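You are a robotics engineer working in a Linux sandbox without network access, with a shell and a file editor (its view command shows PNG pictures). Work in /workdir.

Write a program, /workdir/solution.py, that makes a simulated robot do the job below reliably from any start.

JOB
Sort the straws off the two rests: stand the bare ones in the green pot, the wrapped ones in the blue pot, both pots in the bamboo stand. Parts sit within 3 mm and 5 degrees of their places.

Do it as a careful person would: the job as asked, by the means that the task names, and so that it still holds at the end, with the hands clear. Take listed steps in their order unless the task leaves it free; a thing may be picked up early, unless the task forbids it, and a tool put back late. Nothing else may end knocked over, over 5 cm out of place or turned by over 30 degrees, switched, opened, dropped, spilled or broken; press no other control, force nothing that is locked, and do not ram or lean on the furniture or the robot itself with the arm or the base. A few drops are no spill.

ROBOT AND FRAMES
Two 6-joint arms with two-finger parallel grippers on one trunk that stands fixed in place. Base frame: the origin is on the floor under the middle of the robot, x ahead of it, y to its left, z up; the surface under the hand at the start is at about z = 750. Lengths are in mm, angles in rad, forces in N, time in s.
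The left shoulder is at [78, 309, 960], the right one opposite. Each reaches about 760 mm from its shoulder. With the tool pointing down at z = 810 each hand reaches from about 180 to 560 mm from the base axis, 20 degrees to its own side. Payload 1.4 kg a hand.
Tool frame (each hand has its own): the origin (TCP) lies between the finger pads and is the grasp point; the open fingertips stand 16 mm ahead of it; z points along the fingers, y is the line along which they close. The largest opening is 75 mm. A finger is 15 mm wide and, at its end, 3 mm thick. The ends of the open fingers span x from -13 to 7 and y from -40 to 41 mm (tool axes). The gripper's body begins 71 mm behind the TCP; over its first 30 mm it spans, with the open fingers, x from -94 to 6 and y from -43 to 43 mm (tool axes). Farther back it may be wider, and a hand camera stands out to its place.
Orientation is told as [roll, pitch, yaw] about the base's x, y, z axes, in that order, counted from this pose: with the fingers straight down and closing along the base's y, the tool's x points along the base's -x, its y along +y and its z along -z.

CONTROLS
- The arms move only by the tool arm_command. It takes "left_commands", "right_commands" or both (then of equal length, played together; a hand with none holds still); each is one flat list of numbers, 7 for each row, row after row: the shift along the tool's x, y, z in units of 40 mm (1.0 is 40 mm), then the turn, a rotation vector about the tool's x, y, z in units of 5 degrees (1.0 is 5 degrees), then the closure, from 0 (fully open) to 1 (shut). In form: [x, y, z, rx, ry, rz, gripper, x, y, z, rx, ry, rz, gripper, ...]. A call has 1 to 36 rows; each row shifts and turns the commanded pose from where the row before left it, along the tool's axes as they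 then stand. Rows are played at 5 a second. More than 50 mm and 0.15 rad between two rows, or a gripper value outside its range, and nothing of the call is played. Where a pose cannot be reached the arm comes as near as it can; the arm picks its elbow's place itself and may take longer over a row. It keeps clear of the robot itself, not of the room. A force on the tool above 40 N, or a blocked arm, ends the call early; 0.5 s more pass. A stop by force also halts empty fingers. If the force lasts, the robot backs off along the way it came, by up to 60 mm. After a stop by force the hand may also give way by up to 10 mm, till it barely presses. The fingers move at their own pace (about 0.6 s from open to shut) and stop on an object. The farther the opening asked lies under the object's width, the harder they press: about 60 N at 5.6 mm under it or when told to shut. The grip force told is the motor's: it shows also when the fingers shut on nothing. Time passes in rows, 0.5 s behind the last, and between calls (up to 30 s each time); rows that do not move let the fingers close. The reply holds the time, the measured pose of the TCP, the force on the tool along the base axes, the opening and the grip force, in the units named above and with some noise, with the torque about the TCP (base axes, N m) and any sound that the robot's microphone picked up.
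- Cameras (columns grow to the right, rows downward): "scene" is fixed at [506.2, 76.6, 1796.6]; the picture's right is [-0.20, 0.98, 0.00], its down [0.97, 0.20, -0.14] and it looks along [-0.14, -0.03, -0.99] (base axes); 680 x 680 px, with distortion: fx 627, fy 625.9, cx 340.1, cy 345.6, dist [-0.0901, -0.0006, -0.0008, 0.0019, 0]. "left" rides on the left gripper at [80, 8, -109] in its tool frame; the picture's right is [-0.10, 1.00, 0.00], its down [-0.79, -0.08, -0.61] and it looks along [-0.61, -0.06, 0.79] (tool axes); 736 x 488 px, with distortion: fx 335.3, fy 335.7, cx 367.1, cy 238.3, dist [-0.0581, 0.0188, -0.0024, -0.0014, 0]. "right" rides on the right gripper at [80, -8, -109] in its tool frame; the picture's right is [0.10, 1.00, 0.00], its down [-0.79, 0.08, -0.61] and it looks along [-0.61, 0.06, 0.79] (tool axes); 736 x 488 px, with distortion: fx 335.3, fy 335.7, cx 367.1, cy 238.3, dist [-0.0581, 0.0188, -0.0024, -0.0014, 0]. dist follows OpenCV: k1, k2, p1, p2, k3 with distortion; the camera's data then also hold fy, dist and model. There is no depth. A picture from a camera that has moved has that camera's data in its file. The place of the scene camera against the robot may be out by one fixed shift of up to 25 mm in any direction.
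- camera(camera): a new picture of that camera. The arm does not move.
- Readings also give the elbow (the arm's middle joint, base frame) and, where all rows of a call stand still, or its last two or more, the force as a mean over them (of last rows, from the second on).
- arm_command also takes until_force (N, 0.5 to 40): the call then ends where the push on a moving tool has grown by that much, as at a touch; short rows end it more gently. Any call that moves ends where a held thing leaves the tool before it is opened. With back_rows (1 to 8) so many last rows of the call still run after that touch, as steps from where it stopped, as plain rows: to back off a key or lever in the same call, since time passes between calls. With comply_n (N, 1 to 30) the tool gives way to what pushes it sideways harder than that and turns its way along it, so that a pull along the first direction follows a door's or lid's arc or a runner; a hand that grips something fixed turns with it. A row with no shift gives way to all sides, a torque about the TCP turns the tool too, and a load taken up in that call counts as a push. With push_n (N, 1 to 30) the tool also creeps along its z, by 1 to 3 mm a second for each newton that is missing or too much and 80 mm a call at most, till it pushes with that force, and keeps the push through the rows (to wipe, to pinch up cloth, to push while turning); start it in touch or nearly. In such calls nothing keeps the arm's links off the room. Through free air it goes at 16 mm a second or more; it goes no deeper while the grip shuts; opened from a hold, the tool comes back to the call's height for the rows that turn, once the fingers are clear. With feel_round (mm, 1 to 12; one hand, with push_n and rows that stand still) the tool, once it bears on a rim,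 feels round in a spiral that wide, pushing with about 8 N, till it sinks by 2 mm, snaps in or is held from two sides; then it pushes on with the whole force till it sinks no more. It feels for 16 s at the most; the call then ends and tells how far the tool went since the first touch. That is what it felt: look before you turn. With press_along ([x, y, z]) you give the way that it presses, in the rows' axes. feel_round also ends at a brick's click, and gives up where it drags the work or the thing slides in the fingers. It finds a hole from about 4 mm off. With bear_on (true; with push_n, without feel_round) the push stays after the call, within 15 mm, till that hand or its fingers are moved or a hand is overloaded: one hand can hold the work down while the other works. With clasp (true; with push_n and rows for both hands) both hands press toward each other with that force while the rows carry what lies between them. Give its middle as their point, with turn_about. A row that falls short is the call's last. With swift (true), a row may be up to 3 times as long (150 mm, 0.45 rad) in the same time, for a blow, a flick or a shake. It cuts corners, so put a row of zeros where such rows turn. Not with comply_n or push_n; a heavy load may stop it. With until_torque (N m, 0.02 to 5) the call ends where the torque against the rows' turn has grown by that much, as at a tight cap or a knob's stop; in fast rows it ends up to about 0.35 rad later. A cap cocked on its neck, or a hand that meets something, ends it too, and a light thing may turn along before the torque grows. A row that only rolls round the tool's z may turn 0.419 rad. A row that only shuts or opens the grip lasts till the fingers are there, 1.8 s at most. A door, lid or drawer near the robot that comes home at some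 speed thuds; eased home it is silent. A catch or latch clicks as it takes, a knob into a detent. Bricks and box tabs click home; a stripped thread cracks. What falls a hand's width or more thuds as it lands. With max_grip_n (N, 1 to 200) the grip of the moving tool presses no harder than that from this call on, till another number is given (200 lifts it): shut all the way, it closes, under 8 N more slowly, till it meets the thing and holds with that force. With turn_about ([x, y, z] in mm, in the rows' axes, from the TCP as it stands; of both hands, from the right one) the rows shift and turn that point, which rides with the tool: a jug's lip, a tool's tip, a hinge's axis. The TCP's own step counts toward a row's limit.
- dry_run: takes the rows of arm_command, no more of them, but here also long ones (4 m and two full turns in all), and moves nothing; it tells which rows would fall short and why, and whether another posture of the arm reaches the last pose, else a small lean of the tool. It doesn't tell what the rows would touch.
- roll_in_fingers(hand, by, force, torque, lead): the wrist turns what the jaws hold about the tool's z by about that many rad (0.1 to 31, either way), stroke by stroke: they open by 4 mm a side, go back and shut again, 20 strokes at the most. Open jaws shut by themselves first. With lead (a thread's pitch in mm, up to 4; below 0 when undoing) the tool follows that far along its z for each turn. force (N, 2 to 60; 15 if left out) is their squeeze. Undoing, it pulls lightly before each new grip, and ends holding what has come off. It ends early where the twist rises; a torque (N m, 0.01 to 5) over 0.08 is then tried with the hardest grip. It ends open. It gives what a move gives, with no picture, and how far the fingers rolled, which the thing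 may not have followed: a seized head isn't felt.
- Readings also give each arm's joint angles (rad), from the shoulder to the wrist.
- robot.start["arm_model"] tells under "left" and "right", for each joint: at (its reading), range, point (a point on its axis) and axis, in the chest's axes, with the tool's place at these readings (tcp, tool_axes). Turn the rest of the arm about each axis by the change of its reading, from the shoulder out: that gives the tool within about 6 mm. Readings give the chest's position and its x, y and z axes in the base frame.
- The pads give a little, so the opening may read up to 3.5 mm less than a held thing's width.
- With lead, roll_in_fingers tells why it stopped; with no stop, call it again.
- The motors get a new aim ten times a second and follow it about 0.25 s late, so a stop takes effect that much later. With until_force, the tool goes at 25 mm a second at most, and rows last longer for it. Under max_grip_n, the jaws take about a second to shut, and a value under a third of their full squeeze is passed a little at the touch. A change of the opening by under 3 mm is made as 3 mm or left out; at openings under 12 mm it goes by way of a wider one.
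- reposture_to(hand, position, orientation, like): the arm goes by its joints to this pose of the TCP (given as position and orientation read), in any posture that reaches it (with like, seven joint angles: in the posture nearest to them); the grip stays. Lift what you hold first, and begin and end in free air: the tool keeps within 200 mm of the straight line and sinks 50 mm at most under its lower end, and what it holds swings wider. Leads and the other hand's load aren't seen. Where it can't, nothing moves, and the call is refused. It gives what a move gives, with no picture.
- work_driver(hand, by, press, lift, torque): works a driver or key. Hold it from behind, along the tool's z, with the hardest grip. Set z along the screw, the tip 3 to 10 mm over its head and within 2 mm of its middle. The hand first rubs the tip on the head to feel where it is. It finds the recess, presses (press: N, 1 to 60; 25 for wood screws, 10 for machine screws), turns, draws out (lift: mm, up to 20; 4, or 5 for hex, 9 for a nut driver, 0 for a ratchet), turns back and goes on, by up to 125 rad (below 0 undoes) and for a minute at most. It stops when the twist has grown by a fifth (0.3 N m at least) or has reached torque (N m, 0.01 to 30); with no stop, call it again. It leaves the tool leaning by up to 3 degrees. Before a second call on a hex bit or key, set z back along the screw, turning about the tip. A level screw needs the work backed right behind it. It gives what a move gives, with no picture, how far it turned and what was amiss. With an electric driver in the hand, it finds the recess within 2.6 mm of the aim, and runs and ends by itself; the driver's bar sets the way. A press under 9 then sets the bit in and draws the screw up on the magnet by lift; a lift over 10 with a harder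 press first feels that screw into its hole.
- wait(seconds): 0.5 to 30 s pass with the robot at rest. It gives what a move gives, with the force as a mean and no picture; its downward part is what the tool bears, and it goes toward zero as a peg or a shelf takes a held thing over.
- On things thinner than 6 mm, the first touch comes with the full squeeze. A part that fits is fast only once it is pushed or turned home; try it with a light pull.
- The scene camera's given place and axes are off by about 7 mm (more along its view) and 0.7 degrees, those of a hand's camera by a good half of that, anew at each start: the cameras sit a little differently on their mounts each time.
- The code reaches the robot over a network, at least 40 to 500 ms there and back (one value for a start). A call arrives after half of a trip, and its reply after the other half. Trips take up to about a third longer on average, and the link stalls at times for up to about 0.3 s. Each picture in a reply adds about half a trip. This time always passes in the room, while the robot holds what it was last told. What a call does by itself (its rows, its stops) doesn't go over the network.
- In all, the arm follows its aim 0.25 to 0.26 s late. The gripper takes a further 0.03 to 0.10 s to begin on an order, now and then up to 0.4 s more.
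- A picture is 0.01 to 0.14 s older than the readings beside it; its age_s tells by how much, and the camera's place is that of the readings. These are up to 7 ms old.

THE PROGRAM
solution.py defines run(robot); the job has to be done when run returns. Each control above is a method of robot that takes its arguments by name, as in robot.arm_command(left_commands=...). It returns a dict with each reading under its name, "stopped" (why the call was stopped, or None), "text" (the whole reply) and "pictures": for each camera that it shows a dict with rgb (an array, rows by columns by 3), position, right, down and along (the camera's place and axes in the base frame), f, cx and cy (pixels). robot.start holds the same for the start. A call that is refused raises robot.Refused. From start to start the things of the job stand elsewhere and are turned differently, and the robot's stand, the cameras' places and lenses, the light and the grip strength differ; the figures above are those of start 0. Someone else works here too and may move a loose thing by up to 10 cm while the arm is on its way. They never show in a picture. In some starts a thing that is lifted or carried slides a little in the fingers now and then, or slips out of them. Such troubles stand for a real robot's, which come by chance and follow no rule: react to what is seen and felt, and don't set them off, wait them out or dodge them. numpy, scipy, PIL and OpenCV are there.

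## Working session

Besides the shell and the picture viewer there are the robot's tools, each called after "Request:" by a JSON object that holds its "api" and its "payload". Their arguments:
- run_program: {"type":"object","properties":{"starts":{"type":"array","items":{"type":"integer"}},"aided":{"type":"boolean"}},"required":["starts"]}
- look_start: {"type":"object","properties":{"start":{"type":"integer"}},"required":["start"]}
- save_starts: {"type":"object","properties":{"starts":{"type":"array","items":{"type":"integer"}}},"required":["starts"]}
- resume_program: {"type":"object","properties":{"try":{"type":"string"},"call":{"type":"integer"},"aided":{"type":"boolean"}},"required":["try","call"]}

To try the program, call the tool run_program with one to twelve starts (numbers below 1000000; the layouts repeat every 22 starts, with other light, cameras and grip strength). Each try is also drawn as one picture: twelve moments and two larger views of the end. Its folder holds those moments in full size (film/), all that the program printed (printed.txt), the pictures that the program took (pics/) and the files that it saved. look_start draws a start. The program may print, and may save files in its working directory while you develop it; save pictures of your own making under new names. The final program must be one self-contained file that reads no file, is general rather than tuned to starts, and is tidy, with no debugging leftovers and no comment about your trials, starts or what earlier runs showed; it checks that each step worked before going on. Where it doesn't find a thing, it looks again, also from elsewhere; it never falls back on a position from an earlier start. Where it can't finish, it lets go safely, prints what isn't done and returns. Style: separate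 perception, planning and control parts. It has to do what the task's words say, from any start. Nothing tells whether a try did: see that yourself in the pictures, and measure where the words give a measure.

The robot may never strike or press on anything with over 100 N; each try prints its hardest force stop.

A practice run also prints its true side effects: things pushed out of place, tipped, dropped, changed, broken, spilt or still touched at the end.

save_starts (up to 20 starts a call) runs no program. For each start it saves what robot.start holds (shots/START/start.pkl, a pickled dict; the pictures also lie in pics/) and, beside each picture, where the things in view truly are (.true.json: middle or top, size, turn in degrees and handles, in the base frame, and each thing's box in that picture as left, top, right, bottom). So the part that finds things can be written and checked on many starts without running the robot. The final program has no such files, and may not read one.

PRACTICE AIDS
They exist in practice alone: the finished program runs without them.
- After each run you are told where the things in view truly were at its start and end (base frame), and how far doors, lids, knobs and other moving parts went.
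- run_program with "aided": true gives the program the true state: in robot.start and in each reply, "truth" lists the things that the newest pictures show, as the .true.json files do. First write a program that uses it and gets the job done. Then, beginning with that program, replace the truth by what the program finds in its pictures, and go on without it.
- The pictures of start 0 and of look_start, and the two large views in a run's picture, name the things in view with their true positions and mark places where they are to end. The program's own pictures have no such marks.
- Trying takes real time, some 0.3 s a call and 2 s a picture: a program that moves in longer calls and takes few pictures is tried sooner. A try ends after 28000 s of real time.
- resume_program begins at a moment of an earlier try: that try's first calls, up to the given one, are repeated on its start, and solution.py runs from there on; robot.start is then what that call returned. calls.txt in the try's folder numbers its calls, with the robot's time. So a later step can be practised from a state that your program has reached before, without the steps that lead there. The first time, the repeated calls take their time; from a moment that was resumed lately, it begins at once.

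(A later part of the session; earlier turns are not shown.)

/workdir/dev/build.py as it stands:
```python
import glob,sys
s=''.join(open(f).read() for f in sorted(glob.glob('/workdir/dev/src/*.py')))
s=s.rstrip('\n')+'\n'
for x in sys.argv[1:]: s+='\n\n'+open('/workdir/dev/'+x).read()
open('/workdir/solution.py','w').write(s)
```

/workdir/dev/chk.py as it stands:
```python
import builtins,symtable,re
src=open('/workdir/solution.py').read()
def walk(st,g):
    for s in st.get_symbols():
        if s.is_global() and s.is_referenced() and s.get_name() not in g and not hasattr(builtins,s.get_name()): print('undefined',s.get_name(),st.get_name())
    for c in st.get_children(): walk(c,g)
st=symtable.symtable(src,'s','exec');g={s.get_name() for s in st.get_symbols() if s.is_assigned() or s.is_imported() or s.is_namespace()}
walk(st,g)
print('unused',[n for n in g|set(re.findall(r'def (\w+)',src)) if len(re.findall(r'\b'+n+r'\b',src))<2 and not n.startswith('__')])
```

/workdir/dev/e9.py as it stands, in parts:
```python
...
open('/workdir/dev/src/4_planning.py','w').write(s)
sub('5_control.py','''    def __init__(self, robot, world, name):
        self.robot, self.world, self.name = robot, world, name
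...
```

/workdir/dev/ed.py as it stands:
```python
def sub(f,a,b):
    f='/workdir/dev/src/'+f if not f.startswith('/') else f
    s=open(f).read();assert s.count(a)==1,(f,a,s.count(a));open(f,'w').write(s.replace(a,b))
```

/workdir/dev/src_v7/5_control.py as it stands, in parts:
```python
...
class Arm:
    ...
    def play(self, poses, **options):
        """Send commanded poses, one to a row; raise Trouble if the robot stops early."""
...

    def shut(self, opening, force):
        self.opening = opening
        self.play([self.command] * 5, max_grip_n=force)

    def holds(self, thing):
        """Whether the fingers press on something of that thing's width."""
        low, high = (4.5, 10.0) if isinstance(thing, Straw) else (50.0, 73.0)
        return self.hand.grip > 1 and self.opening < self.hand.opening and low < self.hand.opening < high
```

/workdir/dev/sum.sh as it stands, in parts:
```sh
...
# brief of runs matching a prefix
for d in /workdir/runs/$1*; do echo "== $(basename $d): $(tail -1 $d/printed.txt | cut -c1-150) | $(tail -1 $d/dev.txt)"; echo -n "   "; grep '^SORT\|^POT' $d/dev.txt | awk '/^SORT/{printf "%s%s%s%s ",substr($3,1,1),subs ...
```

```bash
cd /workdir/dev; python build.py; python chk.py; cd ..; wc solution.py; grep -n "open(\|pickle\|truth\|imwrite\|sleep\|start [0-9]\|trial\|debug\|TODO" solution.py; grep -n "print(" solution.py; sed -n 1,60p solution.py; cp solution.py dev/final_candidate.py; md5sum solution.py
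```

```text
unused ['run']
  2366  14049 117635 solution.py
881:            trial = try_pose(world, view, body, pose)
883:            if trial[0] > best[0] + (0.15 if best[1] else 0) + (0.2 if afar else 0):
884:                best = trial
956:    trials = [(0, slip / 4, (own, other)), (0, slip, (own, other)), (0, slip, (other, own)), (0, wide, (own, other))]
957:    for swing, doubt, views in trials + [(swing, wide, (other, own)) for swing in (2, -2, 4, -4, -6)]:
1753:    def open(self, opening):
2135:        arm.open(STRAW_OPENING)
2172:        arm.open(STRAW_OPENING)
2268:        arm.open(FULL_OPENING)
2306:                arm.open(FULL_OPENING if hand.opening > STRAW_OPENING or isinstance(thing, Pot) else STRAW_OPENING)
2323:                print("Trouble:", trouble)
2336:                print("Trouble:", trouble)
2366:    print("Not done: " + "; ".join(faults) + "." if faults else "Done.")
"""Sort straws into two pots and stand the pots in the bamboo stand.

The parts of the file, in order: geometry, models of the things, perception,
planning, control and the task. Lengths are in mm and angles in rad.
"""
import collections
import contextlib
import functools
import itertools

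import cv2
import numpy as np
from scipy.ndimage import gaussian_filter1d, map_coordinates, maximum_filter1d
from scipy.spatial import ConvexHull
from scipy.spatial.transform import Rotation

# ============================================================================
# Geometry: poses, convex shapes and the arms' kinematics
# ============================================================================

TABLE = 750.0
DEG = np.pi / 180
UP = np.array([0.0, 0.0, 1.0])
HANDS = ("left", "right")
SIDE = {"left": 1, "right": -1}
TOOL_DOWN = np.diag([-1.0, 1.0, -1.0, 1.0])
FULL_OPENING = 75.0
JOINT_LOW = np.array([-2.583, -1.536, 0.52, -1.536, 0.035, -2.059])  # the elbow stays a little bent
JOINT_HIGH = np.array([3.019, 2.059, 3.054, 1.536, 3.107, 2.059])


def unit(vector):
    return vector / (np.linalg.norm(vector, axis=-1, keepdims=True) + 1e-12)


def shift(x=0.0, y=0.0, z=0.0):
    pose = np.eye(4)
    pose[:3, 3] = x, y, z
    return pose


def turn(axis, angle):
    i, j = {"x": (1, 2), "y": (2, 0), "z": (0, 1)}[axis]
    pose = np.eye(4)
    pose[i, i] = pose[j, j] = np.cos(angle)
    pose[j, i] = np.sin(angle)
    pose[i, j] = -pose[j, i]
    return pose


def inverse(pose):
    result = np.eye(4)
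    result[:3, :3] = pose[:3, :3].T
    result[:3, 3] = -pose[:3, :3].T @ pose[:3, 3]
    return result


def apply(pose, points):
    return np.asarray(points, float) @ pose[:3, :3].T + pose[:3, 3]

1f846c341c45e52c79e44ce6483546a7  solution.py
```

Request:
{"api": "run_program", "payload": {"starts": [1229,1230,1231,1232,1233,1234,1235,1236,1237,1238,1239,1240]}}

```text
start 1229: the program ran to its end; ended at 794 s after 381 calls; force stops 0; side effects: none; picture: runs/028_start1229/film.png
truly, at the start (base frame, mm): green paper pot middle [516.0, -145.0, 824.0], turned -170.0 degrees; bare straw middle [391.0, 180.0, 771.0], turned -90.0 degrees; bare straw middle [385.0, 273.0, 771.0], turned -90.0 degrees; bare straw middle [365.0, -348.0, 771.0], turned -76.0 degrees; bare straw middle [388.0, -438.0, 771.0], turned -76.0 degrees; bare straw middle [381.0, 118.0, 771.0], turned -90.0 degrees; bare straw middle [383.0, -375.0, 771.0], turned -76.0 degrees; bare straw middle [377.0, 211.0, 771.0], turned -90.0 degrees; blue paper pot middle [489.0, -12.0, 824.0], turned 123.0 degrees; sleeved straw middle [390.0, 242.0, 772.0], turned -90.0 degrees; sleeved straw middle [410.0, -465.0, 772.0], turned -76.0 degrees; sleeved straw middle [384.0, 149.0, 772.0], turned -90.0 degrees; sleeved straw middle [372.0, -314.0, 772.0], turned -76.0 degrees; sleeved straw middle [390.0, -405.0, 772.0], turned -76.0 degrees; bamboo stand middle [345.0, -80.0, 765.0], turned -90.0 degrees; straw rest middle [384.0, -391.0, 761.0], turned -76.0 degrees
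truly, at the end (base frame, mm): green paper pot middle [345.0, -141.0, 832.0], turned -144.0 degrees; bare straw middle [354.0, -126.0, 861.0], turned -111.0 degrees; bare straw middle [347.0, -124.0, 859.0], turned -99.0 degrees; bare straw middle [358.0, -120.0, 861.0], turned -47.0 degrees; bare straw middle [359.0, -131.0, 858.0], turned -56.0 degrees; bare straw middle [352.0, -133.0, 860.0], turned -94.0 degrees; bare straw middle [364.0, -137.0, 858.0], turned -41.0 degrees; bare straw middle [359.0, -150.0, 857.0], turned -95.0 degrees; blue paper pot middle [346.0, -17.0, 832.0], turned 104.0 degrees; sleeved straw middle [357.0, -38.0, 868.0], turned -144.0 degrees; sleeved straw middle [362.0, -8.0, 865.0], turned -78.0 degrees; sleeved straw middle [340.0, -39.0, 867.0], turned -143.0 degrees; sleeved straw middle [369.0, -15.0, 868.0], turned -84.0 degrees; sleeved straw middle [361.0, 0.0, 868.0], turned -79.0 degrees; straw rest middle [384.0, -391.0, 761.0], turned -76.0 degrees
Done.

start 1230: the program ran to its end; ended at 877 s after 382 calls; force stops 0; side effects: none; picture: runs/028_start1230/film.png
truly, at the start (base frame, mm): green paper pot middle [623.0, -221.0, 824.0], turned -164.0 degrees; bare straw middle [494.0, 133.0, 771.0], turned -85.0 degrees; bare straw middle [481.0, 225.0, 771.0], turned -85.0 degrees; bare straw middle [453.0, -403.0, 771.0], turned -99.0 degrees; bare straw middle [438.0, -494.0, 771.0], turned -99.0 degrees; bare straw middle [489.0, 70.0, 771.0], turned -85.0 degrees; bare straw middle [458.0, -435.0, 771.0], turned -99.0 degrees; bare straw middle [478.0, 163.0, 771.0], turned -85.0 degrees; blue paper pot middle [616.0, -109.0, 824.0], turned 1.0 degrees; sleeved straw middle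 [489.0, 195.0, 772.0], turned -85.0 degrees; sleeved straw middle [448.0, -527.0, 772.0], turned -99.0 degrees; sleeved straw middle [489.0, 101.0, 772.0], turned -85.0 degrees; sleeved straw middle [472.0, -374.0, 772.0], turned -99.0 degrees; sleeved straw middle [453.0, -465.0, 772.0], turned -99.0 degrees; straw rest middle [453.0, -450.0, 761.0], turned -99.0 degrees; bamboo stand middle [445.0, -130.0, 765.0], turned -90.0 degrees
truly, at the end (base frame, mm): green paper pot middle [445.0, -192.0, 832.0], turned 148.0 degrees; bare straw middle [435.0, -209.0, 857.0], turned 170.0 degrees; bare straw middle [421.0, -198.0, 861.0], turned 176.0 degrees; bare straw middle [469.0, -197.0, 860.0], turned -123.0 degrees; bare straw middle [458.0, -197.0, 856.0], turned -135.0 degrees; bare straw middle [429.0, -204.0, 858.0], turned 148.0 degrees; bare straw middle [460.0, -205.0, 858.0], turned -125.0 degrees; bare straw middle [432.0, -181.0, 857.0], turned -166.0 degrees; blue paper pot middle [444.0, -68.0, 832.0], turned -8.0 degrees; sleeved straw middle [462.0, -78.0, 867.0], turned -116.0 degrees; sleeved straw middle [457.0, -72.0, 867.0], turned -106.0 degrees; sleeved straw middle [452.0, -79.0, 867.0], turned -137.0 degrees; sleeved straw middle [470.0, -73.0, 870.0], turned -94.0 degrees; sleeved straw middle [455.0, -86.0, 867.0], turned -92.0 degrees; straw rest middle [453.0, -450.0, 761.0], turned -99.0 degrees
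Done.

start 1231: the program ran to its end; ended at 775 s after 414 calls; force stops 0; side effects: none; picture: runs/028_start1231/film.png
truly, at the start (base frame, mm): green paper pot middle [648.0, -99.0, 824.0], turned 165.0 degrees; bare straw middle [458.0, 199.0, 771.0], turned -91.0 degrees; bare straw middle [452.0, 292.0, 771.0], turned -91.0 degrees; bare straw middle [485.0, -277.0, 771.0], turned -83.0 degrees; bare straw middle [496.0, -370.0, 771.0], turned -83.0 degrees; bare straw middle [446.0, 137.0, 772.0], turned -91.0 degrees; bare straw middle [498.0, -307.0, 771.0], turned -83.0 degrees; bare straw middle [444.0, 230.0, 771.0], turned -91.0 degrees; blue paper pot middle [680.0, 35.0, 824.0], turned 110.0 degrees; sleeved straw middle [457.0, 261.0, 772.0], turned -91.0 degrees; sleeved straw middle [514.0, -399.0, 772.0], turned -83.0 degrees; sleeved straw middle [450.0, 168.0, 772.0], turned -91.0 degrees; sleeved straw middle [496.0, -245.0, 772.0], turned -83.0 degrees; sleeved straw middle [502.0, -338.0, 772.0], turned -83.0 degrees; bamboo stand middle [445.0, -30.0, 765.0], turned -90.0 degrees; straw rest middle [451.0, 214.0, 761.0], turned -91.0 degrees
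truly, at the end (base frame, mm): green paper pot middle [445.0, -92.0, 832.0], turned 179.0 degrees; bare straw middle [450.0, -70.0, 859.0], turned -136.0 degrees; bare straw middle [458.0, -71.0, 861.0], turned -106.0 degrees; bare straw middle [467.0, -92.0, 858.0], turned -48.0 degrees; bare straw middle [456.0, -88.0, 859.0], turned -50.0 degrees; bare straw middle [447.0, -78.0, 859.0], turned -104.0 degrees; bare straw middle [463.0, -86.0, 858.0], turned -57.0 degrees; bare straw middle [436.0, -76.0, 857.0], turned -119.0 degrees; blue paper pot middle [444.0, 32.0, 832.0], turned 106.0 degrees; sleeved straw middle [438.0, 20.0, 867.0], turned -124.0 degrees; sleeved straw middle [424.0, 25.0, 866.0], turned -86.0 degrees; sleeved straw middle [430.0, 21.0, 865.0], turned -122.0 degrees; sleeved straw middle [450.0, 7.0, 870.0], turned -81.0 degrees; sleeved straw middle [438.0, 11.0, 867.0], turned -56.0 degrees; straw rest middle [497.0, -323.0, 761.0], turned -83.0 degrees
Trouble: the grasp of the green pot failed
Done.

start 1232: the program ran to its end; ended at 730 s after 374 calls; force stops 0; side effects: none; picture: runs/028_start1232/film.png
truly, at the start (base frame, mm): green paper pot middle [578.0, -66.0, 824.0], turned 13.0 degrees; bare straw middle [428.0, 243.0, 771.0], turned -88.0 degrees; bare straw middle [418.0, 336.0, 771.0], turned -88.0 degrees; bare straw middle [465.0, -221.0, 771.0], turned -101.0 degrees; bare straw middle [447.0, -312.0, 771.0], turned -101.0 degrees; bare straw middle [420.0, 181.0, 772.0], turned -88.0 degrees; bare straw middle [469.0, -253.0, 771.0], turned -101.0 degrees; bare straw middle [413.0, 273.0, 771.0], turned -88.0 degrees; blue paper pot middle [633.0, 70.0, 824.0], turned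 -74.0 degrees; sleeved straw middle [425.0, 305.0, 772.0], turned -88.0 degrees; sleeved straw middle [456.0, -346.0, 772.0], turned -101.0 degrees; sleeved straw middle [422.0, 212.0, 772.0], turned -88.0 degrees; sleeved straw middle [486.0, -194.0, 772.0], turned -101.0 degrees; sleeved straw middle [463.0, -284.0, 772.0], turned -101.0 degrees; straw rest middle [421.0, 258.0, 761.0], turned -88.0 degrees; straw rest middle [463.0, -268.0, 761.0], turned -101.0 degrees
truly, at the end (base frame, mm): green paper pot middle [445.0, -42.0, 832.0], turned 32.0 degrees; bare straw middle [457.0, -50.0, 858.0], turned -89.0 degrees; bare straw middle [469.0, -48.0, 861.0], turned -106.0 degrees; bare straw middle [452.0, -39.0, 861.0], turned -43.0 degrees; bare straw middle [460.0, -41.0, 861.0], turned -34.0 degrees; bare straw middle [460.0, -27.0, 858.0], turned -121.0 degrees; bare straw middle [457.0, -34.0, 860.0], turned -46.0 degrees; bare straw middle [466.0, -37.0, 859.0], turned -101.0 degrees; blue paper pot middle [444.0, 83.0, 832.0], turned -65.0 degrees; sleeved straw middle [458.0, 68.0, 867.0], turned -109.0 degrees; sleeved straw middle [434.0, 107.0, 871.0], turned -62.0 degrees; sleeved straw middle [459.0, 75.0, 866.0], turned -111.0 degrees; sleeved straw middle [463.0, 90.0, 867.0], turned -57.0 degrees; sleeved straw middle [444.0, 104.0, 866.0], turned -55.0 degrees; straw rest middle [421.0, 258.0, 761.0], turned -88.0 degrees; straw rest middle [463.0, -268.0, 761.0], turned -101.0 degrees
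Done.

start 1233: the program ran to its end; ended at 808 s after 395 calls; force stops 0; side effects: none; picture: runs/028_start1233/film.png
truly, at the start (base frame, mm): green paper pot middle [686.0, -57.0, 824.0], turned 60.0 degrees; bare straw middle [424.0, 193.0, 771.0], turned -89.0 degrees; bare straw middle [416.0, 286.0, 771.0], turned -89.0 degrees; bare straw middle [471.0, -308.0, 771.0], turned -75.0 degrees; bare straw middle [495.0, -397.0, 771.0], turned -75.0 degrees; bare straw middle [415.0, 131.0, 772.0], turned -89.0 degrees; bare straw middle [488.0, -335.0, 771.0], turned -75.0 degrees; bare straw middle [409.0, 224.0, 771.0], turned -89.0 degrees; blue paper pot middle [633.0, 74.0, 824.0], turned 47.0 degrees; sleeved straw middle [422.0, 255.0, 772.0], turned -89.0 degrees; sleeved straw middle [517.0, -423.0, 772.0], turned -75.0 degrees; sleeved straw middle [417.0, 162.0, 772.0], turned -89.0 degrees; sleeved straw middle [477.0, -274.0, 772.0], turned -75.0 degrees; sleeved straw middle [497.0, -365.0, 772.0], turned -75.0 degrees; bamboo stand middle [445.0, -30.0, 765.0], turned -90.0 degrees; straw rest middle [417.0, 208.0, 761.0], turned -89.0 degrees
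truly, at the end (base frame, mm): green paper pot middle [444.0, -93.0, 832.0], turned 73.0 degrees; bare straw middle [425.0, -86.0, 857.0], turned -93.0 degrees; bare straw middle [456.0, -113.0, 860.0], turned -109.0 degrees; bare straw middle [462.0, -81.0, 859.0], turned -48.0 degrees; bare straw middle [454.0, -82.0, 856.0], turned -54.0 degrees; bare straw middle [462.0, -108.0, 860.0], turned -107.0 degrees; bare straw middle [452.0, -75.0, 858.0], turned -60.0 degrees; bare straw middle [445.0, -113.0, 858.0], turned -118.0 degrees; blue paper pot middle [443.0, 32.0, 832.0], turned 42.0 degrees; sleeved straw middle [458.0, 19.0, 866.0], turned -122.0 degrees; sleeved straw middle [454.0, 13.0, 867.0], turned -63.0 degrees; sleeved straw middle [457.0, 27.0, 867.0], turned -120.0 degrees; sleeved straw middle [461.0, 51.0, 870.0], turned -62.0 degrees; sleeved straw middle [463.0, 40.0, 867.0], turned -48.0 degrees; straw rest middle [490.0, -351.0, 761.0], turned -75.0 degrees
Done.

start 1234: the program ran to its end; ended at 731 s after 361 calls; force stops 0; side effects: none; picture: runs/028_start1234/film.png
truly, at the start (base frame, mm): green paper pot middle [569.0, -91.0, 824.0], turned 127.0 degrees; bare straw middle [412.0, 224.0, 771.0], turned -89.0 degrees; bare straw middle [405.0, 317.0, 771.0], turned -89.0 degrees; bare straw middle [485.0, -295.0, 771.0], turned -109.0 degrees; bare straw middle [454.0, -382.0, 771.0], turned -109.0 degrees; bare straw middle [402.0, 162.0, 771.0], turned -89.0 degrees; bare straw middle [484.0, -327.0, 771.0], turned -109.0 degrees; bare straw middle [398.0, 255.0, 771.0], turned -89.0 degrees; blue paper pot middle [627.0, 36.0, 824.0], turned -156.0 degrees; sleeved straw middle [411.0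, 286.0, 772.0], turned -89.0 degrees; sleeved straw middle [458.0, -416.0, 772.0], turned -109.0 degrees; sleeved straw middle [405.0, 193.0, 772.0], turned -89.0 degrees; sleeved straw middle [509.0, -270.0, 772.0], turned -109.0 degrees; sleeved straw middle [474.0, -356.0, 772.0], turned -109.0 degrees; bamboo stand middle [395.0, -30.0, 765.0], turned -90.0 degrees; straw rest middle [406.0, 239.0, 761.0], turned -89.0 degrees
truly, at the end (base frame, mm): green paper pot middle [395.0, -92.0, 832.0], turned 142.0 degrees; bare straw middle [408.0, -107.0, 858.0], turned -107.0 degrees; bare straw middle [418.0, -97.0, 860.0], turned -106.0 degrees; bare straw middle [390.0, -79.0, 856.0], turned -58.0 degrees; bare straw middle [395.0, -72.0, 859.0], turned -61.0 degrees; bare straw middle [410.0, -99.0, 857.0], turned -116.0 degrees; bare straw middle [383.0, -77.0, 858.0], turned -50.0 degrees; bare straw middle [392.0, -116.0, 859.0], turned -112.0 degrees; blue paper pot middle [394.0, 32.0, 832.0], turned 166.0 degrees; sleeved straw middle [418.0, 35.0, 868.0], turned -154.0 degrees; sleeved straw middle [415.0, 18.0, 869.0], turned -111.0 degrees; sleeved straw middle [411.0, 33.0, 868.0], turned -151.0 degrees; sleeved straw middle [412.0, 25.0, 866.0], turned -111.0 degrees; sleeved straw middle [415.0, 43.0, 867.0], turned -109.0 degrees; straw rest middle [476.0, -341.0, 761.0], turned -109.0 degrees; straw rest middle [406.0, 239.0, 761.0], turned -89.0 degrees
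Done.

start 1235: the program ran to its end; ended at 780 s after 377 calls; force stops 0; side effects: none; picture: runs/028_start1235/film.png
truly, at the start (base frame, mm): green paper pot middle [563.0, -171.0, 824.0], turned -171.0 degrees; bare straw middle [481.0, 180.0, 771.0], turned -87.0 degrees; bare straw middle [469.0, 272.0, 771.0], turned -87.0 degrees; bare straw middle [424.0, -328.0, 771.0], turned -89.0 degrees; bare straw middle [426.0, -421.0, 771.0], turned -89.0 degrees; bare straw middle [474.0, 117.0, 771.0], turned -87.0 degrees; bare straw middle [434.0, -358.0, 771.0], turned -89.0 degrees; bare straw middle [465.0, 210.0, 771.0], turned -87.0 degrees; blue paper pot middle [695.0, -21.0, 824.0], turned 58.0 degrees; sleeved straw middle [476.0, 242.0, 772.0], turned -87.0 degrees; sleeved straw middle [441.0, -451.0, 772.0], turned -89.0 degrees; sleeved straw middle [475.0, 148.0, 772.0], turned -87.0 degrees; sleeved straw middle [438.0, -296.0, 772.0], turned -89.0 degrees; sleeved straw middle [435.0, -389.0, 772.0], turned -89.0 degrees; straw rest middle [432.0, -374.0, 761.0], turned -89.0 degrees; straw rest middle [473.0, 195.0, 761.0], turned -87.0 degrees
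truly, at the end (base frame, mm): green paper pot middle [444.0, -143.0, 832.0], turned -157.0 degrees; bare straw middle [449.0, -156.0, 856.0], turned -124.0 degrees; bare straw middle [438.0, -165.0, 859.0], turned -109.0 degrees; bare straw middle [469.0, -140.0, 860.0], turned -65.0 degrees; bare straw middle [460.0, -140.0, 856.0], turned -63.0 degrees; bare straw middle [457.0, -122.0, 861.0], turned -117.0 degrees; bare straw middle [460.0, -131.0, 858.0], turned -66.0 degrees; bare straw middle [443.0, -161.0, 857.0], turned -132.0 degrees; blue paper pot middle [444.0, -16.0, 832.0], turned 42.0 degrees; sleeved straw middle [428.0, -38.0, 870.0], turned -142.0 degrees; sleeved straw middle [441.0, -34.0, 866.0], turned -94.0 degrees; sleeved straw middle [419.0, -27.0, 870.0], turned -148.0 degrees; sleeved straw middle [424.0, -18.0, 866.0], turned -85.0 degrees; sleeved straw middle [447.0, -39.0, 867.0], turned -98.0 degrees; straw rest middle [432.0, -374.0, 761.0], turned -89.0 degrees
Done.

start 1236: the program ran to its end; ended at 766 s after 374 calls; force stops 0; side effects: none; picture: runs/028_start1236/film.png
truly, at the start (base frame, mm): green paper pot middle [589.0, -145.0, 824.0], turned 82.0 degrees; bare straw middle [429.0, 179.0, 771.0], turned -91.0 degrees; bare straw middle [425.0, 272.0, 771.0], turned -91.0 degrees; bare straw middle [424.0, -357.0, 771.0], turned -90.0 degrees; bare straw middle [423.0, -450.0, 771.0], turned -90.0 degrees; bare straw middle [416.0, 117.0, 771.0], turned -91.0 degrees; bare straw middle [433.0, -388.0, 771.0], turned -90.0 degrees; bare straw middle [415.0, 210.0, 771.0], turned -91.0 degrees; blue paper pot middle [579.0, -26.0, 824.0], turned -92.0 degrees; sleeved straw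 middle [429.0, 241.0, 772.0], turned -91.0 degrees; sleeved straw middle [438.0, -481.0, 772.0], turned -90.0 degrees; sleeved straw middle [420.0, 148.0, 772.0], turned -91.0 degrees; sleeved straw middle [438.0, -326.0, 772.0], turned -90.0 degrees; sleeved straw middle [434.0, -419.0, 772.0], turned -90.0 degrees; straw rest middle [423.0, 195.0, 761.0], turned -91.0 degrees; bamboo stand middle [395.0, -80.0, 765.0], turned -90.0 degrees
truly, at the end (base frame, mm): green paper pot middle [396.0, -142.0, 832.0], turned 108.0 degrees; bare straw middle [377.0, -152.0, 858.0], turned -111.0 degrees; bare straw middle [372.0, -159.0, 862.0], turned -110.0 degrees; bare straw middle [421.0, -141.0, 861.0], turned -43.0 degrees; bare straw middle [410.0, -139.0, 856.0], turned -49.0 degrees; bare straw middle [373.0, -145.0, 859.0], turned -79.0 degrees; bare straw middle [413.0, -131.0, 859.0], turned -46.0 degrees; bare straw middle [380.0, -130.0, 858.0], turned -101.0 degrees; blue paper pot middle [395.0, -18.0, 832.0], turned -93.0 degrees; sleeved straw middle [416.0, -6.0, 869.0], turned -130.0 degrees; sleeved straw middle [410.0, -1.0, 867.0], turned -40.0 degrees; sleeved straw middle [411.0, -12.0, 869.0], turned -129.0 degrees; sleeved straw middle [409.0, 8.0, 871.0], turned -79.0 degrees; sleeved straw middle [416.0, -18.0, 866.0], turned -60.0 degrees; straw rest middle [430.0, -403.0, 761.0], turned -90.0 degrees
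Done.

start 1237: the program ran to its end; ended at 777 s after 380 calls; force stops 0; side effects: none; picture: runs/028_start1237/film.png
truly, at the start (base frame, mm): green paper pot middle [648.0, -75.0, 824.0], turned 127.0 degrees; bare straw middle [545.0, 234.0, 771.0], turned -93.0 degrees; bare straw middle [544.0, 327.0, 771.0], turned -93.0 degrees; bare straw middle [495.0, -295.0, 771.0], turned -96.0 degrees; bare straw middle [485.0, -388.0, 771.0], turned -96.0 degrees; bare straw middle [531.0, 172.0, 771.0], turned -93.0 degrees; bare straw middle [501.0, -327.0, 771.0], turned -96.0 degrees; bare straw middle [532.0, 265.0, 771.0], turned -93.0 degrees; blue paper pot middle [712.0, 56.0, 824.0], turned -99.0 degrees; sleeved straw middle [547.0, 296.0, 772.0], turned -93.0 degrees; sleeved straw middle [497.0, -420.0, 772.0], turned -96.0 degrees; sleeved straw middle [536.0, 203.0, 772.0], turned -93.0 degrees; sleeved straw middle [513.0, -266.0, 772.0], turned -96.0 degrees; sleeved straw middle [499.0, -358.0, 772.0], turned -96.0 degrees; straw rest middle [540.0, 249.0, 761.0], turned -93.0 degrees; straw rest middle [497.0, -342.0, 761.0], turned -96.0 degrees
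truly, at the end (base frame, mm): green paper pot middle [495.0, -93.0, 832.0], turned 100.0 degrees; bare straw middle [492.0, -113.0, 858.0], turned -145.0 degrees; bare straw middle [499.0, -105.0, 858.0], turned -166.0 degrees; bare straw middle [512.0, -109.0, 859.0], turned -96.0 degrees; bare straw middle [511.0, -102.0, 857.0], turned -96.0 degrees; bare straw middle [511.0, -84.0, 857.0], turned -157.0 degrees; bare straw middle [518.0, -94.0, 860.0], turned -96.0 degrees; bare straw middle [514.0, -77.0, 859.0], turned -159.0 degrees; blue paper pot middle [495.0, 33.0, 832.0], turned -110.0 degrees; sleeved straw middle [520.0, 40.0, 870.0], turned -120.0 degrees; sleeved straw middle [473.0, 26.0, 871.0], turned -88.0 degrees; sleeved straw middle [509.0, 52.0, 869.0], turned -124.0 degrees; sleeved straw middle [466.0, 30.0, 871.0], turned -85.0 degrees; sleeved straw middle [468.0, 20.0, 872.0], turned -89.0 degrees; straw rest middle [497.0, -342.0, 761.0], turned -96.0 degrees
Done.

start 1238: the program ran to its end; ended at 999 s after 479 calls; force stops 0; side effects: none; picture: runs/028_start1238/film.png
truly, at the start (base frame, mm): green paper pot middle [631.0, -262.0, 824.0], turned 39.0 degrees; bare straw middle [483.0, 135.0, 771.0], turned -92.0 degrees; bare straw middle [480.0, 228.0, 771.0], turned -92.0 degrees; bare straw middle [487.0, -414.0, 771.0], turned -71.0 degrees; bare straw middle [517.0, -502.0, 771.0], turned -71.0 degrees; bare straw middle [470.0, 74.0, 771.0], turned -92.0 degrees; bare straw middle [507.0, -441.0, 771.0], turned -71.0 degrees; bare straw middle [470.0, 167.0, 771.0], turned -92.0 degrees; blue paper pot middle [734.0, -99.0, 824.0], turned 34.0 degrees; sleeved straw middle [484.0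, 197.0, 772.0], turned -92.0 degrees; sleeved straw middle [541.0, -527.0, 772.0], turned -71.0 degrees; sleeved straw middle [474.0, 104.0, 772.0], turned -92.0 degrees; sleeved straw middle [491.0, -380.0, 772.0], turned -71.0 degrees; sleeved straw middle [517.0, -470.0, 772.0], turned -71.0 degrees; straw rest middle [509.0, -456.0, 761.0], turned -71.0 degrees; straw rest middle [477.0, 151.0, 761.0], turned -92.0 degrees
truly, at the end (base frame, mm): green paper pot middle [495.0, -192.0, 832.0], turned 57.0 degrees; bare straw middle [492.0, -208.0, 858.0], turned -133.0 degrees; bare straw middle [487.0, -215.0, 860.0], turned -121.0 degrees; bare straw middle [516.0, -186.0, 859.0], turned -67.0 degrees; bare straw middle [507.0, -185.0, 856.0], turned -105.0 degrees; bare straw middle [485.0, -207.0, 858.0], turned -122.0 degrees; bare straw middle [507.0, -177.0, 858.0], turned -74.0 degrees; bare straw middle [475.0, -197.0, 858.0], turned -120.0 degrees; blue paper pot middle [496.0, -67.0, 832.0], turned 28.0 degrees; sleeved straw middle [499.0, -88.0, 866.0], turned -120.0 degrees; sleeved straw middle [470.0, -80.0, 872.0], turned -92.0 degrees; sleeved straw middle [483.0, -75.0, 867.0], turned -130.0 degrees; sleeved straw middle [466.0, -71.0, 871.0], turned -108.0 degrees; sleeved straw middle [513.0, -87.0, 870.0], turned -94.0 degrees; straw rest middle [509.0, -456.0, 761.0], turned -71.0 degrees
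Done.

start 1239: the program ran to its end; ended at 788 s after 407 calls; force stops 0; side effects: none; picture: runs/028_start1239/film.png
truly, at the start (base frame, mm): green paper pot middle [541.0, -33.0, 824.0], turned 179.0 degrees; bare straw middle [423.0, 230.0, 771.0], turned -92.0 degrees; bare straw middle [419.0, 323.0, 771.0], turned -92.0 degrees; bare straw middle [461.0, -229.0, 771.0], turned -87.0 degrees; bare straw middle [466.0, -322.0, 771.0], turned -87.0 degrees; bare straw middle [411.0, 168.0, 771.0], turned -92.0 degrees; bare straw middle [472.0, -259.0, 771.0], turned -87.0 degrees; bare straw middle [410.0, 261.0, 771.0], turned -92.0 degrees; blue paper pot middle [553.0, 81.0, 824.0], turned 164.0 degrees; sleeved straw middle [424.0, 292.0, 772.0], turned -92.0 degrees; sleeved straw middle [482.0, -352.0, 772.0], turned -87.0 degrees; sleeved straw middle [415.0, 199.0, 772.0], turned -92.0 degrees; sleeved straw middle [474.0, -197.0, 772.0], turned -87.0 degrees; sleeved straw middle [474.0, -290.0, 772.0], turned -87.0 degrees; straw rest middle [470.0, -275.0, 761.0], turned -87.0 degrees; straw rest middle [417.0, 245.0, 761.0], turned -92.0 degrees
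truly, at the end (base frame, mm): green paper pot middle [393.0, -94.0, 832.0], turned 176.0 degrees; bare straw middle [410.0, -105.0, 858.0], turned -138.0 degrees; bare straw middle [412.0, -97.0, 857.0], turned -133.0 degrees; bare straw middle [403.0, -86.0, 858.0], turned -55.0 degrees; bare straw middle [407.0, -77.0, 858.0], turned -85.0 degrees; bare straw middle [402.0, -102.0, 858.0], turned -171.0 degrees; bare straw middle [399.0, -75.0, 858.0], turned -63.0 degrees; bare straw middle [406.0, -112.0, 860.0], turned -134.0 degrees; blue paper pot middle [394.0, 33.0, 832.0], turned 119.0 degrees; sleeved straw middle [400.0, 6.0, 870.0], turned -141.0 degrees; sleeved straw middle [397.0, 16.0, 868.0], turned -132.0 degrees; sleeved straw middle [403.0, 23.0, 867.0], turned 180.0 degrees; sleeved straw middle [405.0, 14.0, 867.0], turned -139.0 degrees; sleeved straw middle [411.0, 22.0, 866.0], turned -124.0 degrees; straw rest middle [417.0, 245.0, 761.0], turned -92.0 degrees; straw rest middle [470.0, -275.0, 761.0], turned -87.0 degrees
Done.

start 1240: the program ran to its end; ended at 732 s after 382 calls; force stops 0; side effects: none; picture: runs/028_start1240/film.png
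truly, at the start (base frame, mm): green paper pot middle [665.0, -51.0, 824.0], turned 24.0 degrees; bare straw middle [494.0, 283.0, 771.0], turned -85.0 degrees; bare straw middle [480.0, 375.0, 771.0], turned -85.0 degrees; bare straw middle [480.0, -223.0, 771.0], turned -97.0 degrees; bare straw middle [469.0, -315.0, 771.0], turned -97.0 degrees; bare straw middle [489.0, 220.0, 771.0], turned -85.0 degrees; bare straw middle [486.0, -255.0, 771.0], turned -97.0 degrees; bare straw middle [478.0, 312.0, 771.0], turned -85.0 degrees; blue paper pot middle [625.0, 118.0, 824.0], turned -59.0 degrees; sleeved straw middle [488.0, 344.0, 772.0], turned -85.0 degrees; sleeved straw middle [480.0, -348.0, 772.0], turned -97.0 degrees; sleeved straw middle [489.0, 251.0, 772.0], turned -85.0 degrees; sleeved straw middle [499.0, -194.0, 772.0], turned -97.0 degrees; sleeved straw middle [483.0, -286.0, 772.0], turned -97.0 degrees; straw rest middle [482.0, -270.0, 761.0], turned -97.0 degrees; bamboo stand middle [445.0, 20.0, 765.0], turned -90.0 degrees
truly, at the end (base frame, mm): green paper pot middle [445.0, -42.0, 832.0], turned 61.0 degrees; bare straw middle [455.0, -34.0, 859.0], turned -96.0 degrees; bare straw middle [462.0, -32.0, 859.0], turned -85.0 degrees; bare straw middle [456.0, -22.0, 860.0], turned -34.0 degrees; bare straw middle [464.0, -24.0, 861.0], turned -36.0 degrees; bare straw middle [456.0, -41.0, 860.0], turned -86.0 degrees; bare straw middle [444.0, -23.0, 857.0], turned -38.0 degrees; bare straw middle [463.0, -40.0, 857.0], turned -74.0 degrees; blue paper pot middle [445.0, 81.0, 832.0], turned -60.0 degrees; sleeved straw middle [463.0, 61.0, 871.0], turned -106.0 degrees; sleeved straw middle [456.0, 58.0, 870.0], turned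 -54.0 degrees; sleeved straw middle [465.0, 79.0, 866.0], turned -119.0 degrees; sleeved straw middle [458.0, 76.0, 867.0], turned -62.0 degrees; sleeved straw middle [461.0, 69.0, 867.0], turned -59.0 degrees; straw rest middle [482.0, -270.0, 761.0], turned -97.0 degrees
Done.
```

```bash
cd /workdir/runs/028_start1231; cat calls.txt | sed -n 285,345p | tr '\n' ';'; ls pics | grep png | tail -75 | tr '\n' ' '
```

```text
285 538.2 s arm_command;286 538.3 s camera;287 538.4 s camera;288 540.0 s arm_command;289 542.2 s arm_command;290 549.6 s arm_command;291 555.5 s arm_command;292 555.5 s camera;293 577.0 s arm_command;294 582.4 s arm_command;295 582.4 s camera;296 583.9 s arm_command;297 583.9 s camera;298 585.6 s arm_command;299 585.7 s camera;300 587.1 s arm_command;301 587.2 s camera;302 589.1 s arm_command;303 589.1 s camera;304 590.9 s arm_command;305 590.9 s camera;306 592.2 s arm_command;307 594.0 s arm_command;308 595.8 s arm_command;309 597.9 s arm_command;310 599.3 s arm_command;311 602.9 s arm_command;312 610.1 s arm_command;313 617.6 s arm_command;314 617.7 s camera;315 641.1 s arm_command;316 646.5 s arm_command;317 646.5 s camera;318 648.0 s arm_command;319 648.1 s camera;320 649.8 s arm_command;321 649.8 s camera;322 651.3 s arm_command;323 651.4 s camera;324 653.4 s arm_command;325 653.4 s camera;326 655.1 s arm_command;327 655.2 s camera;328 656.5 s arm_command;329 657.7 s arm_command;330 658.9 s arm_command;331 660.6 s arm_command;332 661.8 s arm_command;333 663.5 s arm_command;334 665.3 s arm_command;335 667.5 s arm_command;336 668.6 s arm_command;337 673.4 s arm_command;338 673.5 s camera;339 673.5 s camera;340 675.2 s arm_command;341 676.8 s arm_command;342 676.8 s camera;343 676.9 s camera;344 678.4 s arm_command;345 680.2 s arm_command;249_right.png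 250_left.png 252_scene.png 253_left.png 255_right.png 256_left.png 260_right.png 268_right.png 269_left.png 271_scene.png 272_left.png 274_right.png 275_left.png 280_left.png 289_left.png 290_right.png 292_scene.png 294_left.png 295_right.png 299_scene.png 301_left.png 302_scene.png 304_scene.png 311_scene.png 313_left.png 314_right.png 316_scene.png 318_left.png 319_right.png 324_scene.png 327_scene.png 329_scene.png 331_scene.png 333_right.png 335_right.png 337_right.png 347_scene.png 350_scene.png 352_scene.png 354_scene.png 356_right.png 358_right.png 360_right.png 371_right.png 372_left.png 375_right.png 376_left.png 379_right.png 380_left.png 382_right.png 383_left.png 387_right.png 388_left.png 390_scene.png 392_scene.png 394_scene.png 397_scene.png 400_scene.png 402_scene.png 404_scene.png 406_left.png 408_left.png 410_left.png 418_left.png 419_right.png 425_left.png 426_right.png 432_left.png 433_right.png 438_left.png 439_right.png 442_left.png 443_right.png 446_scene.png 449_scene.png 
```

View /workdir/runs/028_start1231/film.png

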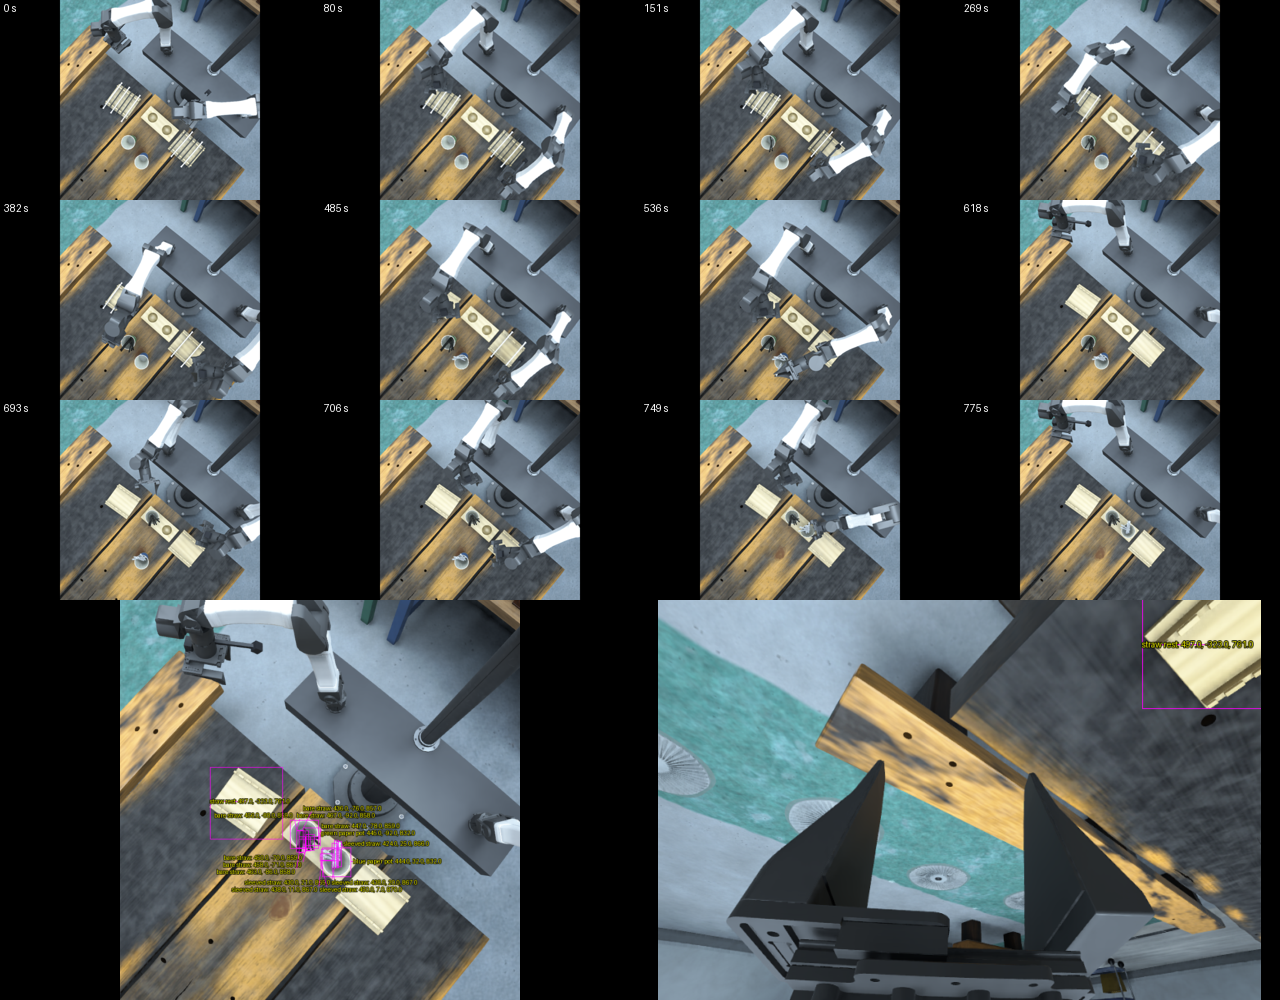

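```bash
cd /workdir; cat > solution.py <<'EOF'
def run(robot):
    s=robot.start
    print(s['text'])
    for i in range(3):
        r=robot.wait(seconds=0.5);print(r['right_grip_width'],r['right_finger_force'])
    robot.camera(camera='right');robot.camera(camera='left')
EOF
```

```text
(no output)
```

Request:
{"api": "resume_program", "payload": {"try": "028_start1231", "call": 309}}

```text
start 1231: the program ran to its end; ended at 601 s after 5 calls; force stops 0; side effects: sort pot green is still touched; picture: runs/029_start1231/film.png
truly, at the start (base frame, mm): green paper pot middle [648.0, -99.0, 824.0], turned 165.0 degrees; bare straw middle [458.0, 199.0, 771.0], turned -91.0 degrees; bare straw middle [452.0, 292.0, 771.0], turned -91.0 degrees; bare straw middle [485.0, -277.0, 771.0], turned -83.0 degrees; bare straw middle [496.0, -370.0, 771.0], turned -83.0 degrees; bare straw middle [446.0, 137.0, 772.0], turned -91.0 degrees; bare straw middle [498.0, -307.0, 771.0], turned -83.0 degrees; bare straw middle [444.0, 230.0, 771.0], turned -91.0 degrees; blue paper pot middle [680.0, 35.0, 824.0], turned 110.0 degrees; sleeved straw middle [457.0, 261.0, 772.0], turned -91.0 degrees; sleeved straw middle [514.0, -399.0, 772.0], turned -83.0 degrees; sleeved straw middle [450.0, 168.0, 772.0], turned -91.0 degrees; sleeved straw middle [496.0, -245.0, 772.0], turned -83.0 degrees; sleeved straw middle [502.0, -338.0, 772.0], turned -83.0 degrees; bamboo stand middle [445.0, -30.0, 765.0], turned -90.0 degrees; straw rest middle [451.0, 214.0, 761.0], turned -91.0 degrees
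truly, at the end (base frame, mm): green paper pot middle [649.0, -99.0, 824.0], turned 165.0 degrees; bare straw middle [654.0, -79.0, 852.0], turned -139.0 degrees; bare straw middle [663.0, -80.0, 853.0], turned -123.0 degrees; bare straw middle [668.0, -107.0, 851.0], turned -66.0 degrees; bare straw middle [661.0, -99.0, 851.0], turned -64.0 degrees; bare straw middle [657.0, -87.0, 852.0], turned -115.0 degrees; bare straw middle [668.0, -100.0, 850.0], turned -73.0 degrees; bare straw middle [644.0, -84.0, 850.0], turned -131.0 degrees; blue paper pot middle [680.0, 35.0, 824.0], turned 110.0 degrees; sleeved straw middle [682.0, 20.0, 860.0], turned -125.0 degrees; sleeved straw middle [662.0, 26.0, 858.0], turned -79.0 degrees; sleeved straw middle [674.0, 21.0, 861.0], turned -118.0 degrees; sleeved straw middle [683.0, 8.0, 862.0], turned -75.0 degrees; sleeved straw middle [671.0, 15.0, 859.0], turned -58.0 degrees; bamboo stand middle [445.0, -30.0, 765.0], turned -90.0 degrees; straw rest middle [451.0, 214.0, 761.0], turned -91.0 degrees
clock: 597.9
left_position: [343.5, 159.7, 966.6]
left_orientation: [0.052, -0.794, -1.311]
left_force: [0.3, -0.9, 0.6]
left_mean force: [0.23, 0.09, 0.02]
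left_moment: [-0.01, 0.07, 0.03]
left_grip_width: 75.0
left_finger_force: 0.0
left_joint angles: [0.225, -0.171, 0.0, 2.143, 0.674, 0.92, -0.894]
left_elbow: [36.1, 306.0, 1219.9]
right_position: [641.8, -104.7, 834.3]
right_orientation: [0.002, -1.217, 0.614]
right_force: [-2.9, -0.8, 2.3]
right_mean force: [-2.6, -0.88, 1.47]
right_moment: [-0.07, -0.07, 0.01]
right_grip_width: 64.6
right_finger_force: 0.7
right_joint angles: [0.239, 0.88, 0.0, 1.658, -0.588, 1.218, -0.136]
right_elbow: [276.9, -247.0, 1128.0]
right joints allow a turn about the tool's z of: [2.094, -1.92]
chest position: [0.1, 0.1, 960.0]
chest axes: [[1.0, 0.0, 0.0], [0.0, 1.0, 0.0], [0.0, 0.0, 1.0]]
62.1 4.8
62.1 4.8
62.1 4.2
```

```bash
cd /workdir; cp dev/final_candidate.py solution.py; cd dev; grep -h "shut" ../runs/02[237]*/dev.txt | awk '$3>40{print $3,$4}' | sort -n -k2 | awk '{printf "%s/%s ",$1,$2}'; echo; grep -h "shut" ../runs/02[237]*/dev.txt | awk '$3<40{print $3,$4}' | sort -n -k2 | awk 'NR<15{printf "%s/%s ",$1,$2}'
```

```text
64.8/1.9 64.8/2.2 64.9/2.2 65.0/2.3 65.0/2.3 65.2/2.3 64.9/2.5 65.0/2.5 65.0/2.5 65.1/2.5 65.1/2.5 64.4/2.6 64.8/2.6 64.8/2.6 65.1/2.6 65.2/2.6 64.8/2.7 65.1/2.7 65.1/2.7 65.3/2.8 64.1/2.9 64.6/2.9 64.9/2.9 65.0/2.9 65.2/2.9 63.8/3.0 64.2/3.0 64.5/3.1 64.9/3.1 65.5/3.1 63.6/3.2 64.9/3.2 63.6/3.3 64.3/3.3 65.1/3.3 62.2/3.4 62.9/3.4 64.7/3.4 65.0/3.4 65.1/3.4 62.3/3.5 64.3/3.5 65.2/3.5 62.6/3.6 63.8/3.6 65.0/3.6 61.1/3.7 63.7/3.7 64.9/3.7 63.0/3.8 63.8/3.8 64.2/3.8 64.3/3.8 64.8/3.8 65.0/3.8 65.1/3.8 62.0/3.9 63.7/3.9 64.0/3.9 64.1/3.9 65.1/3.9 65.3/3.9 61.9/4.0 62.8/4.0 63.6/4.0 63.6/4.0 64.0/4.0 65.0/4.0 62.9/4.1 64.2/4.1 65.4/4.1 62.8/4.2 64.3/4.2 64.2/4.3 63.8/4.5 62.7/4.6 64.3/4.6 62.2/4.7 64.3/4.7 61.7/4.8 64.0/4.8 62.4/5.0 62.0/5.2 63.2/5.2 65.4/5.2 62.6/5.3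 61.8/5.6 62.7/5.9 64.3/6.3 63.7/6.6 61.6/10.8 64.3/10.9 
6.5/4.3 7.2/4.3 7.3/4.7 6.7/4.9 7.2/4.9 7.2/4.9 7.0/5.5 7.1/5.5 7.1/5.5 7.1/5.5 6.7/5.7 7.3/5.8 7.3/5.8 7.2/5.9 
```

```bash
cd /workdir/dev; cp -r src src_v8; python - <<'EOF'
from ed import *
sub('5_control.py','''    def shut(self, opening, force):
        self.opening = opening
        self.play([self.command] * 5, max_grip_n=force)
''','''    def shut(self, opening, force):
        """Close the fingers with that force; give them more time if the grip has not built up yet."""
        self.opening = opening
        self.play([self.command] * 5, max_grip_n=force)
        if self.hand.grip < force / 2:
            self.play([self.command] * 3)
''')
EOF
python build.py; python chk.py; diff ../solution.py final_candidate.py; cp ../solution.py final_candidate.py; grep -H "Trouble" ../runs/0{1[3-9],2[0-9]}_*/printed.txt | sed 's/..\/runs\///; s/\/printed.txt//' | cut -c1-120 | tail -60
```

```text
unused ['run']
1758d1757
<         """Close the fingers with that force; give them more time if the grip has not built up yet."""
1761,1762d1759
<         if self.hand.grip < force / 2:
<             self.play([self.command] * 3)
015_start110:Trouble: the green pot cannot be found
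015_start110:Trouble: the green pot cannot be found
015_start110:Trouble: the green pot cannot be found
015_start115:Trouble: the green pot is out of reach
015_start116:Trouble: the blue pot is not where it was
015_start116:Trouble: a wrapped straw is out of reach
015_start116:Trouble: a wrapped straw is out of reach
015_start116:Trouble: a wrapped straw is out of reach
015_start116:Trouble: a wrapped straw is out of reach
015_start116:Trouble: no hand can bring a pot to the stand
015_start116:Trouble: no hand can bring a pot to the stand
015_start116:Trouble: no hand can bring a pot to the stand
015_start116:Trouble: a wrapped straw is out of reach
015_start116:Trouble: a wrapped straw is out of reach
015_start116:Trouble: no hand can bring a pot to the stand
016_start15:Trouble: the grasp of the green pot failed
016_start15:Trouble: the grasp of the green pot failed
016_start15:Trouble: the grasp of the green pot failed
016_start15:Trouble: the grasp of the green pot failed
016_start9:Trouble: the left arm stopped: stopped in row 12 (left hand): the held thing left the tool; the commanded pos
016_start9:Trouble: the grasp of the blue pot failed
016_start9:Trouble: the blue pot cannot be found
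016_start9:Trouble: the blue pot cannot be found
016_start9:Trouble: the blue pot cannot be found
016_start9:Trouble: the blue pot cannot be found
016_start9:Trouble: the blue pot cannot be found
016_start9:Trouble: the blue pot cannot be found
018_start138:Trouble: the blue pot is not where it was
018_start138:Trouble: a wrapped straw is out of reach
018_start138:Trouble: a wrapped straw is out of reach
018_start138:Trouble: a wrapped straw is out of reach
018_start138:Trouble: a wrapped straw is out of reach
018_start138:Trouble: no hand can bring a pot to the stand
018_start138:Trouble: no hand can bring a pot to the stand
018_start138:Trouble: no hand can bring a pot to the stand
018_start138:Trouble: a wrapped straw is out of reach
018_start138:Trouble: a wrapped straw is out of reach
018_start138:Trouble: no hand can bring a pot to the stand
019_start138:Trouble: the blue pot is not where it was
019_start164:Trouble: the blue pot is not where it was
019_start164:Trouble: the blue pot cannot be found
019_start164:Trouble: the blue pot cannot be found
019_start164:Trouble: the blue pot cannot be found
019_start164:Trouble: the blue pot cannot be found
019_start164:Trouble: the blue pot cannot be found
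019_start164:Trouble: the blue pot cannot be found
019_start164:Trouble: the blue pot cannot be found
019_start164:Trouble: the blue pot cannot be found
019_start172:Trouble: the blue pot is not where it was
019_start172:Trouble: the blue pot cannot be found
019_start172:Trouble: the blue pot cannot be found
019_start172:Trouble: the blue pot cannot be found
019_start172:Trouble: the blue pot cannot be found
019_start172:Trouble: the blue pot cannot be found
019_start172:Trouble: the blue pot cannot be found
019_start172:Trouble: the blue pot cannot be found
019_start172:Trouble: the blue pot cannot be found
022_start187:Trouble: the green pot is not where it was
022_start194:Trouble: the blue pot is not where it was
028_start1231:Trouble: the grasp of the green pot failed
```

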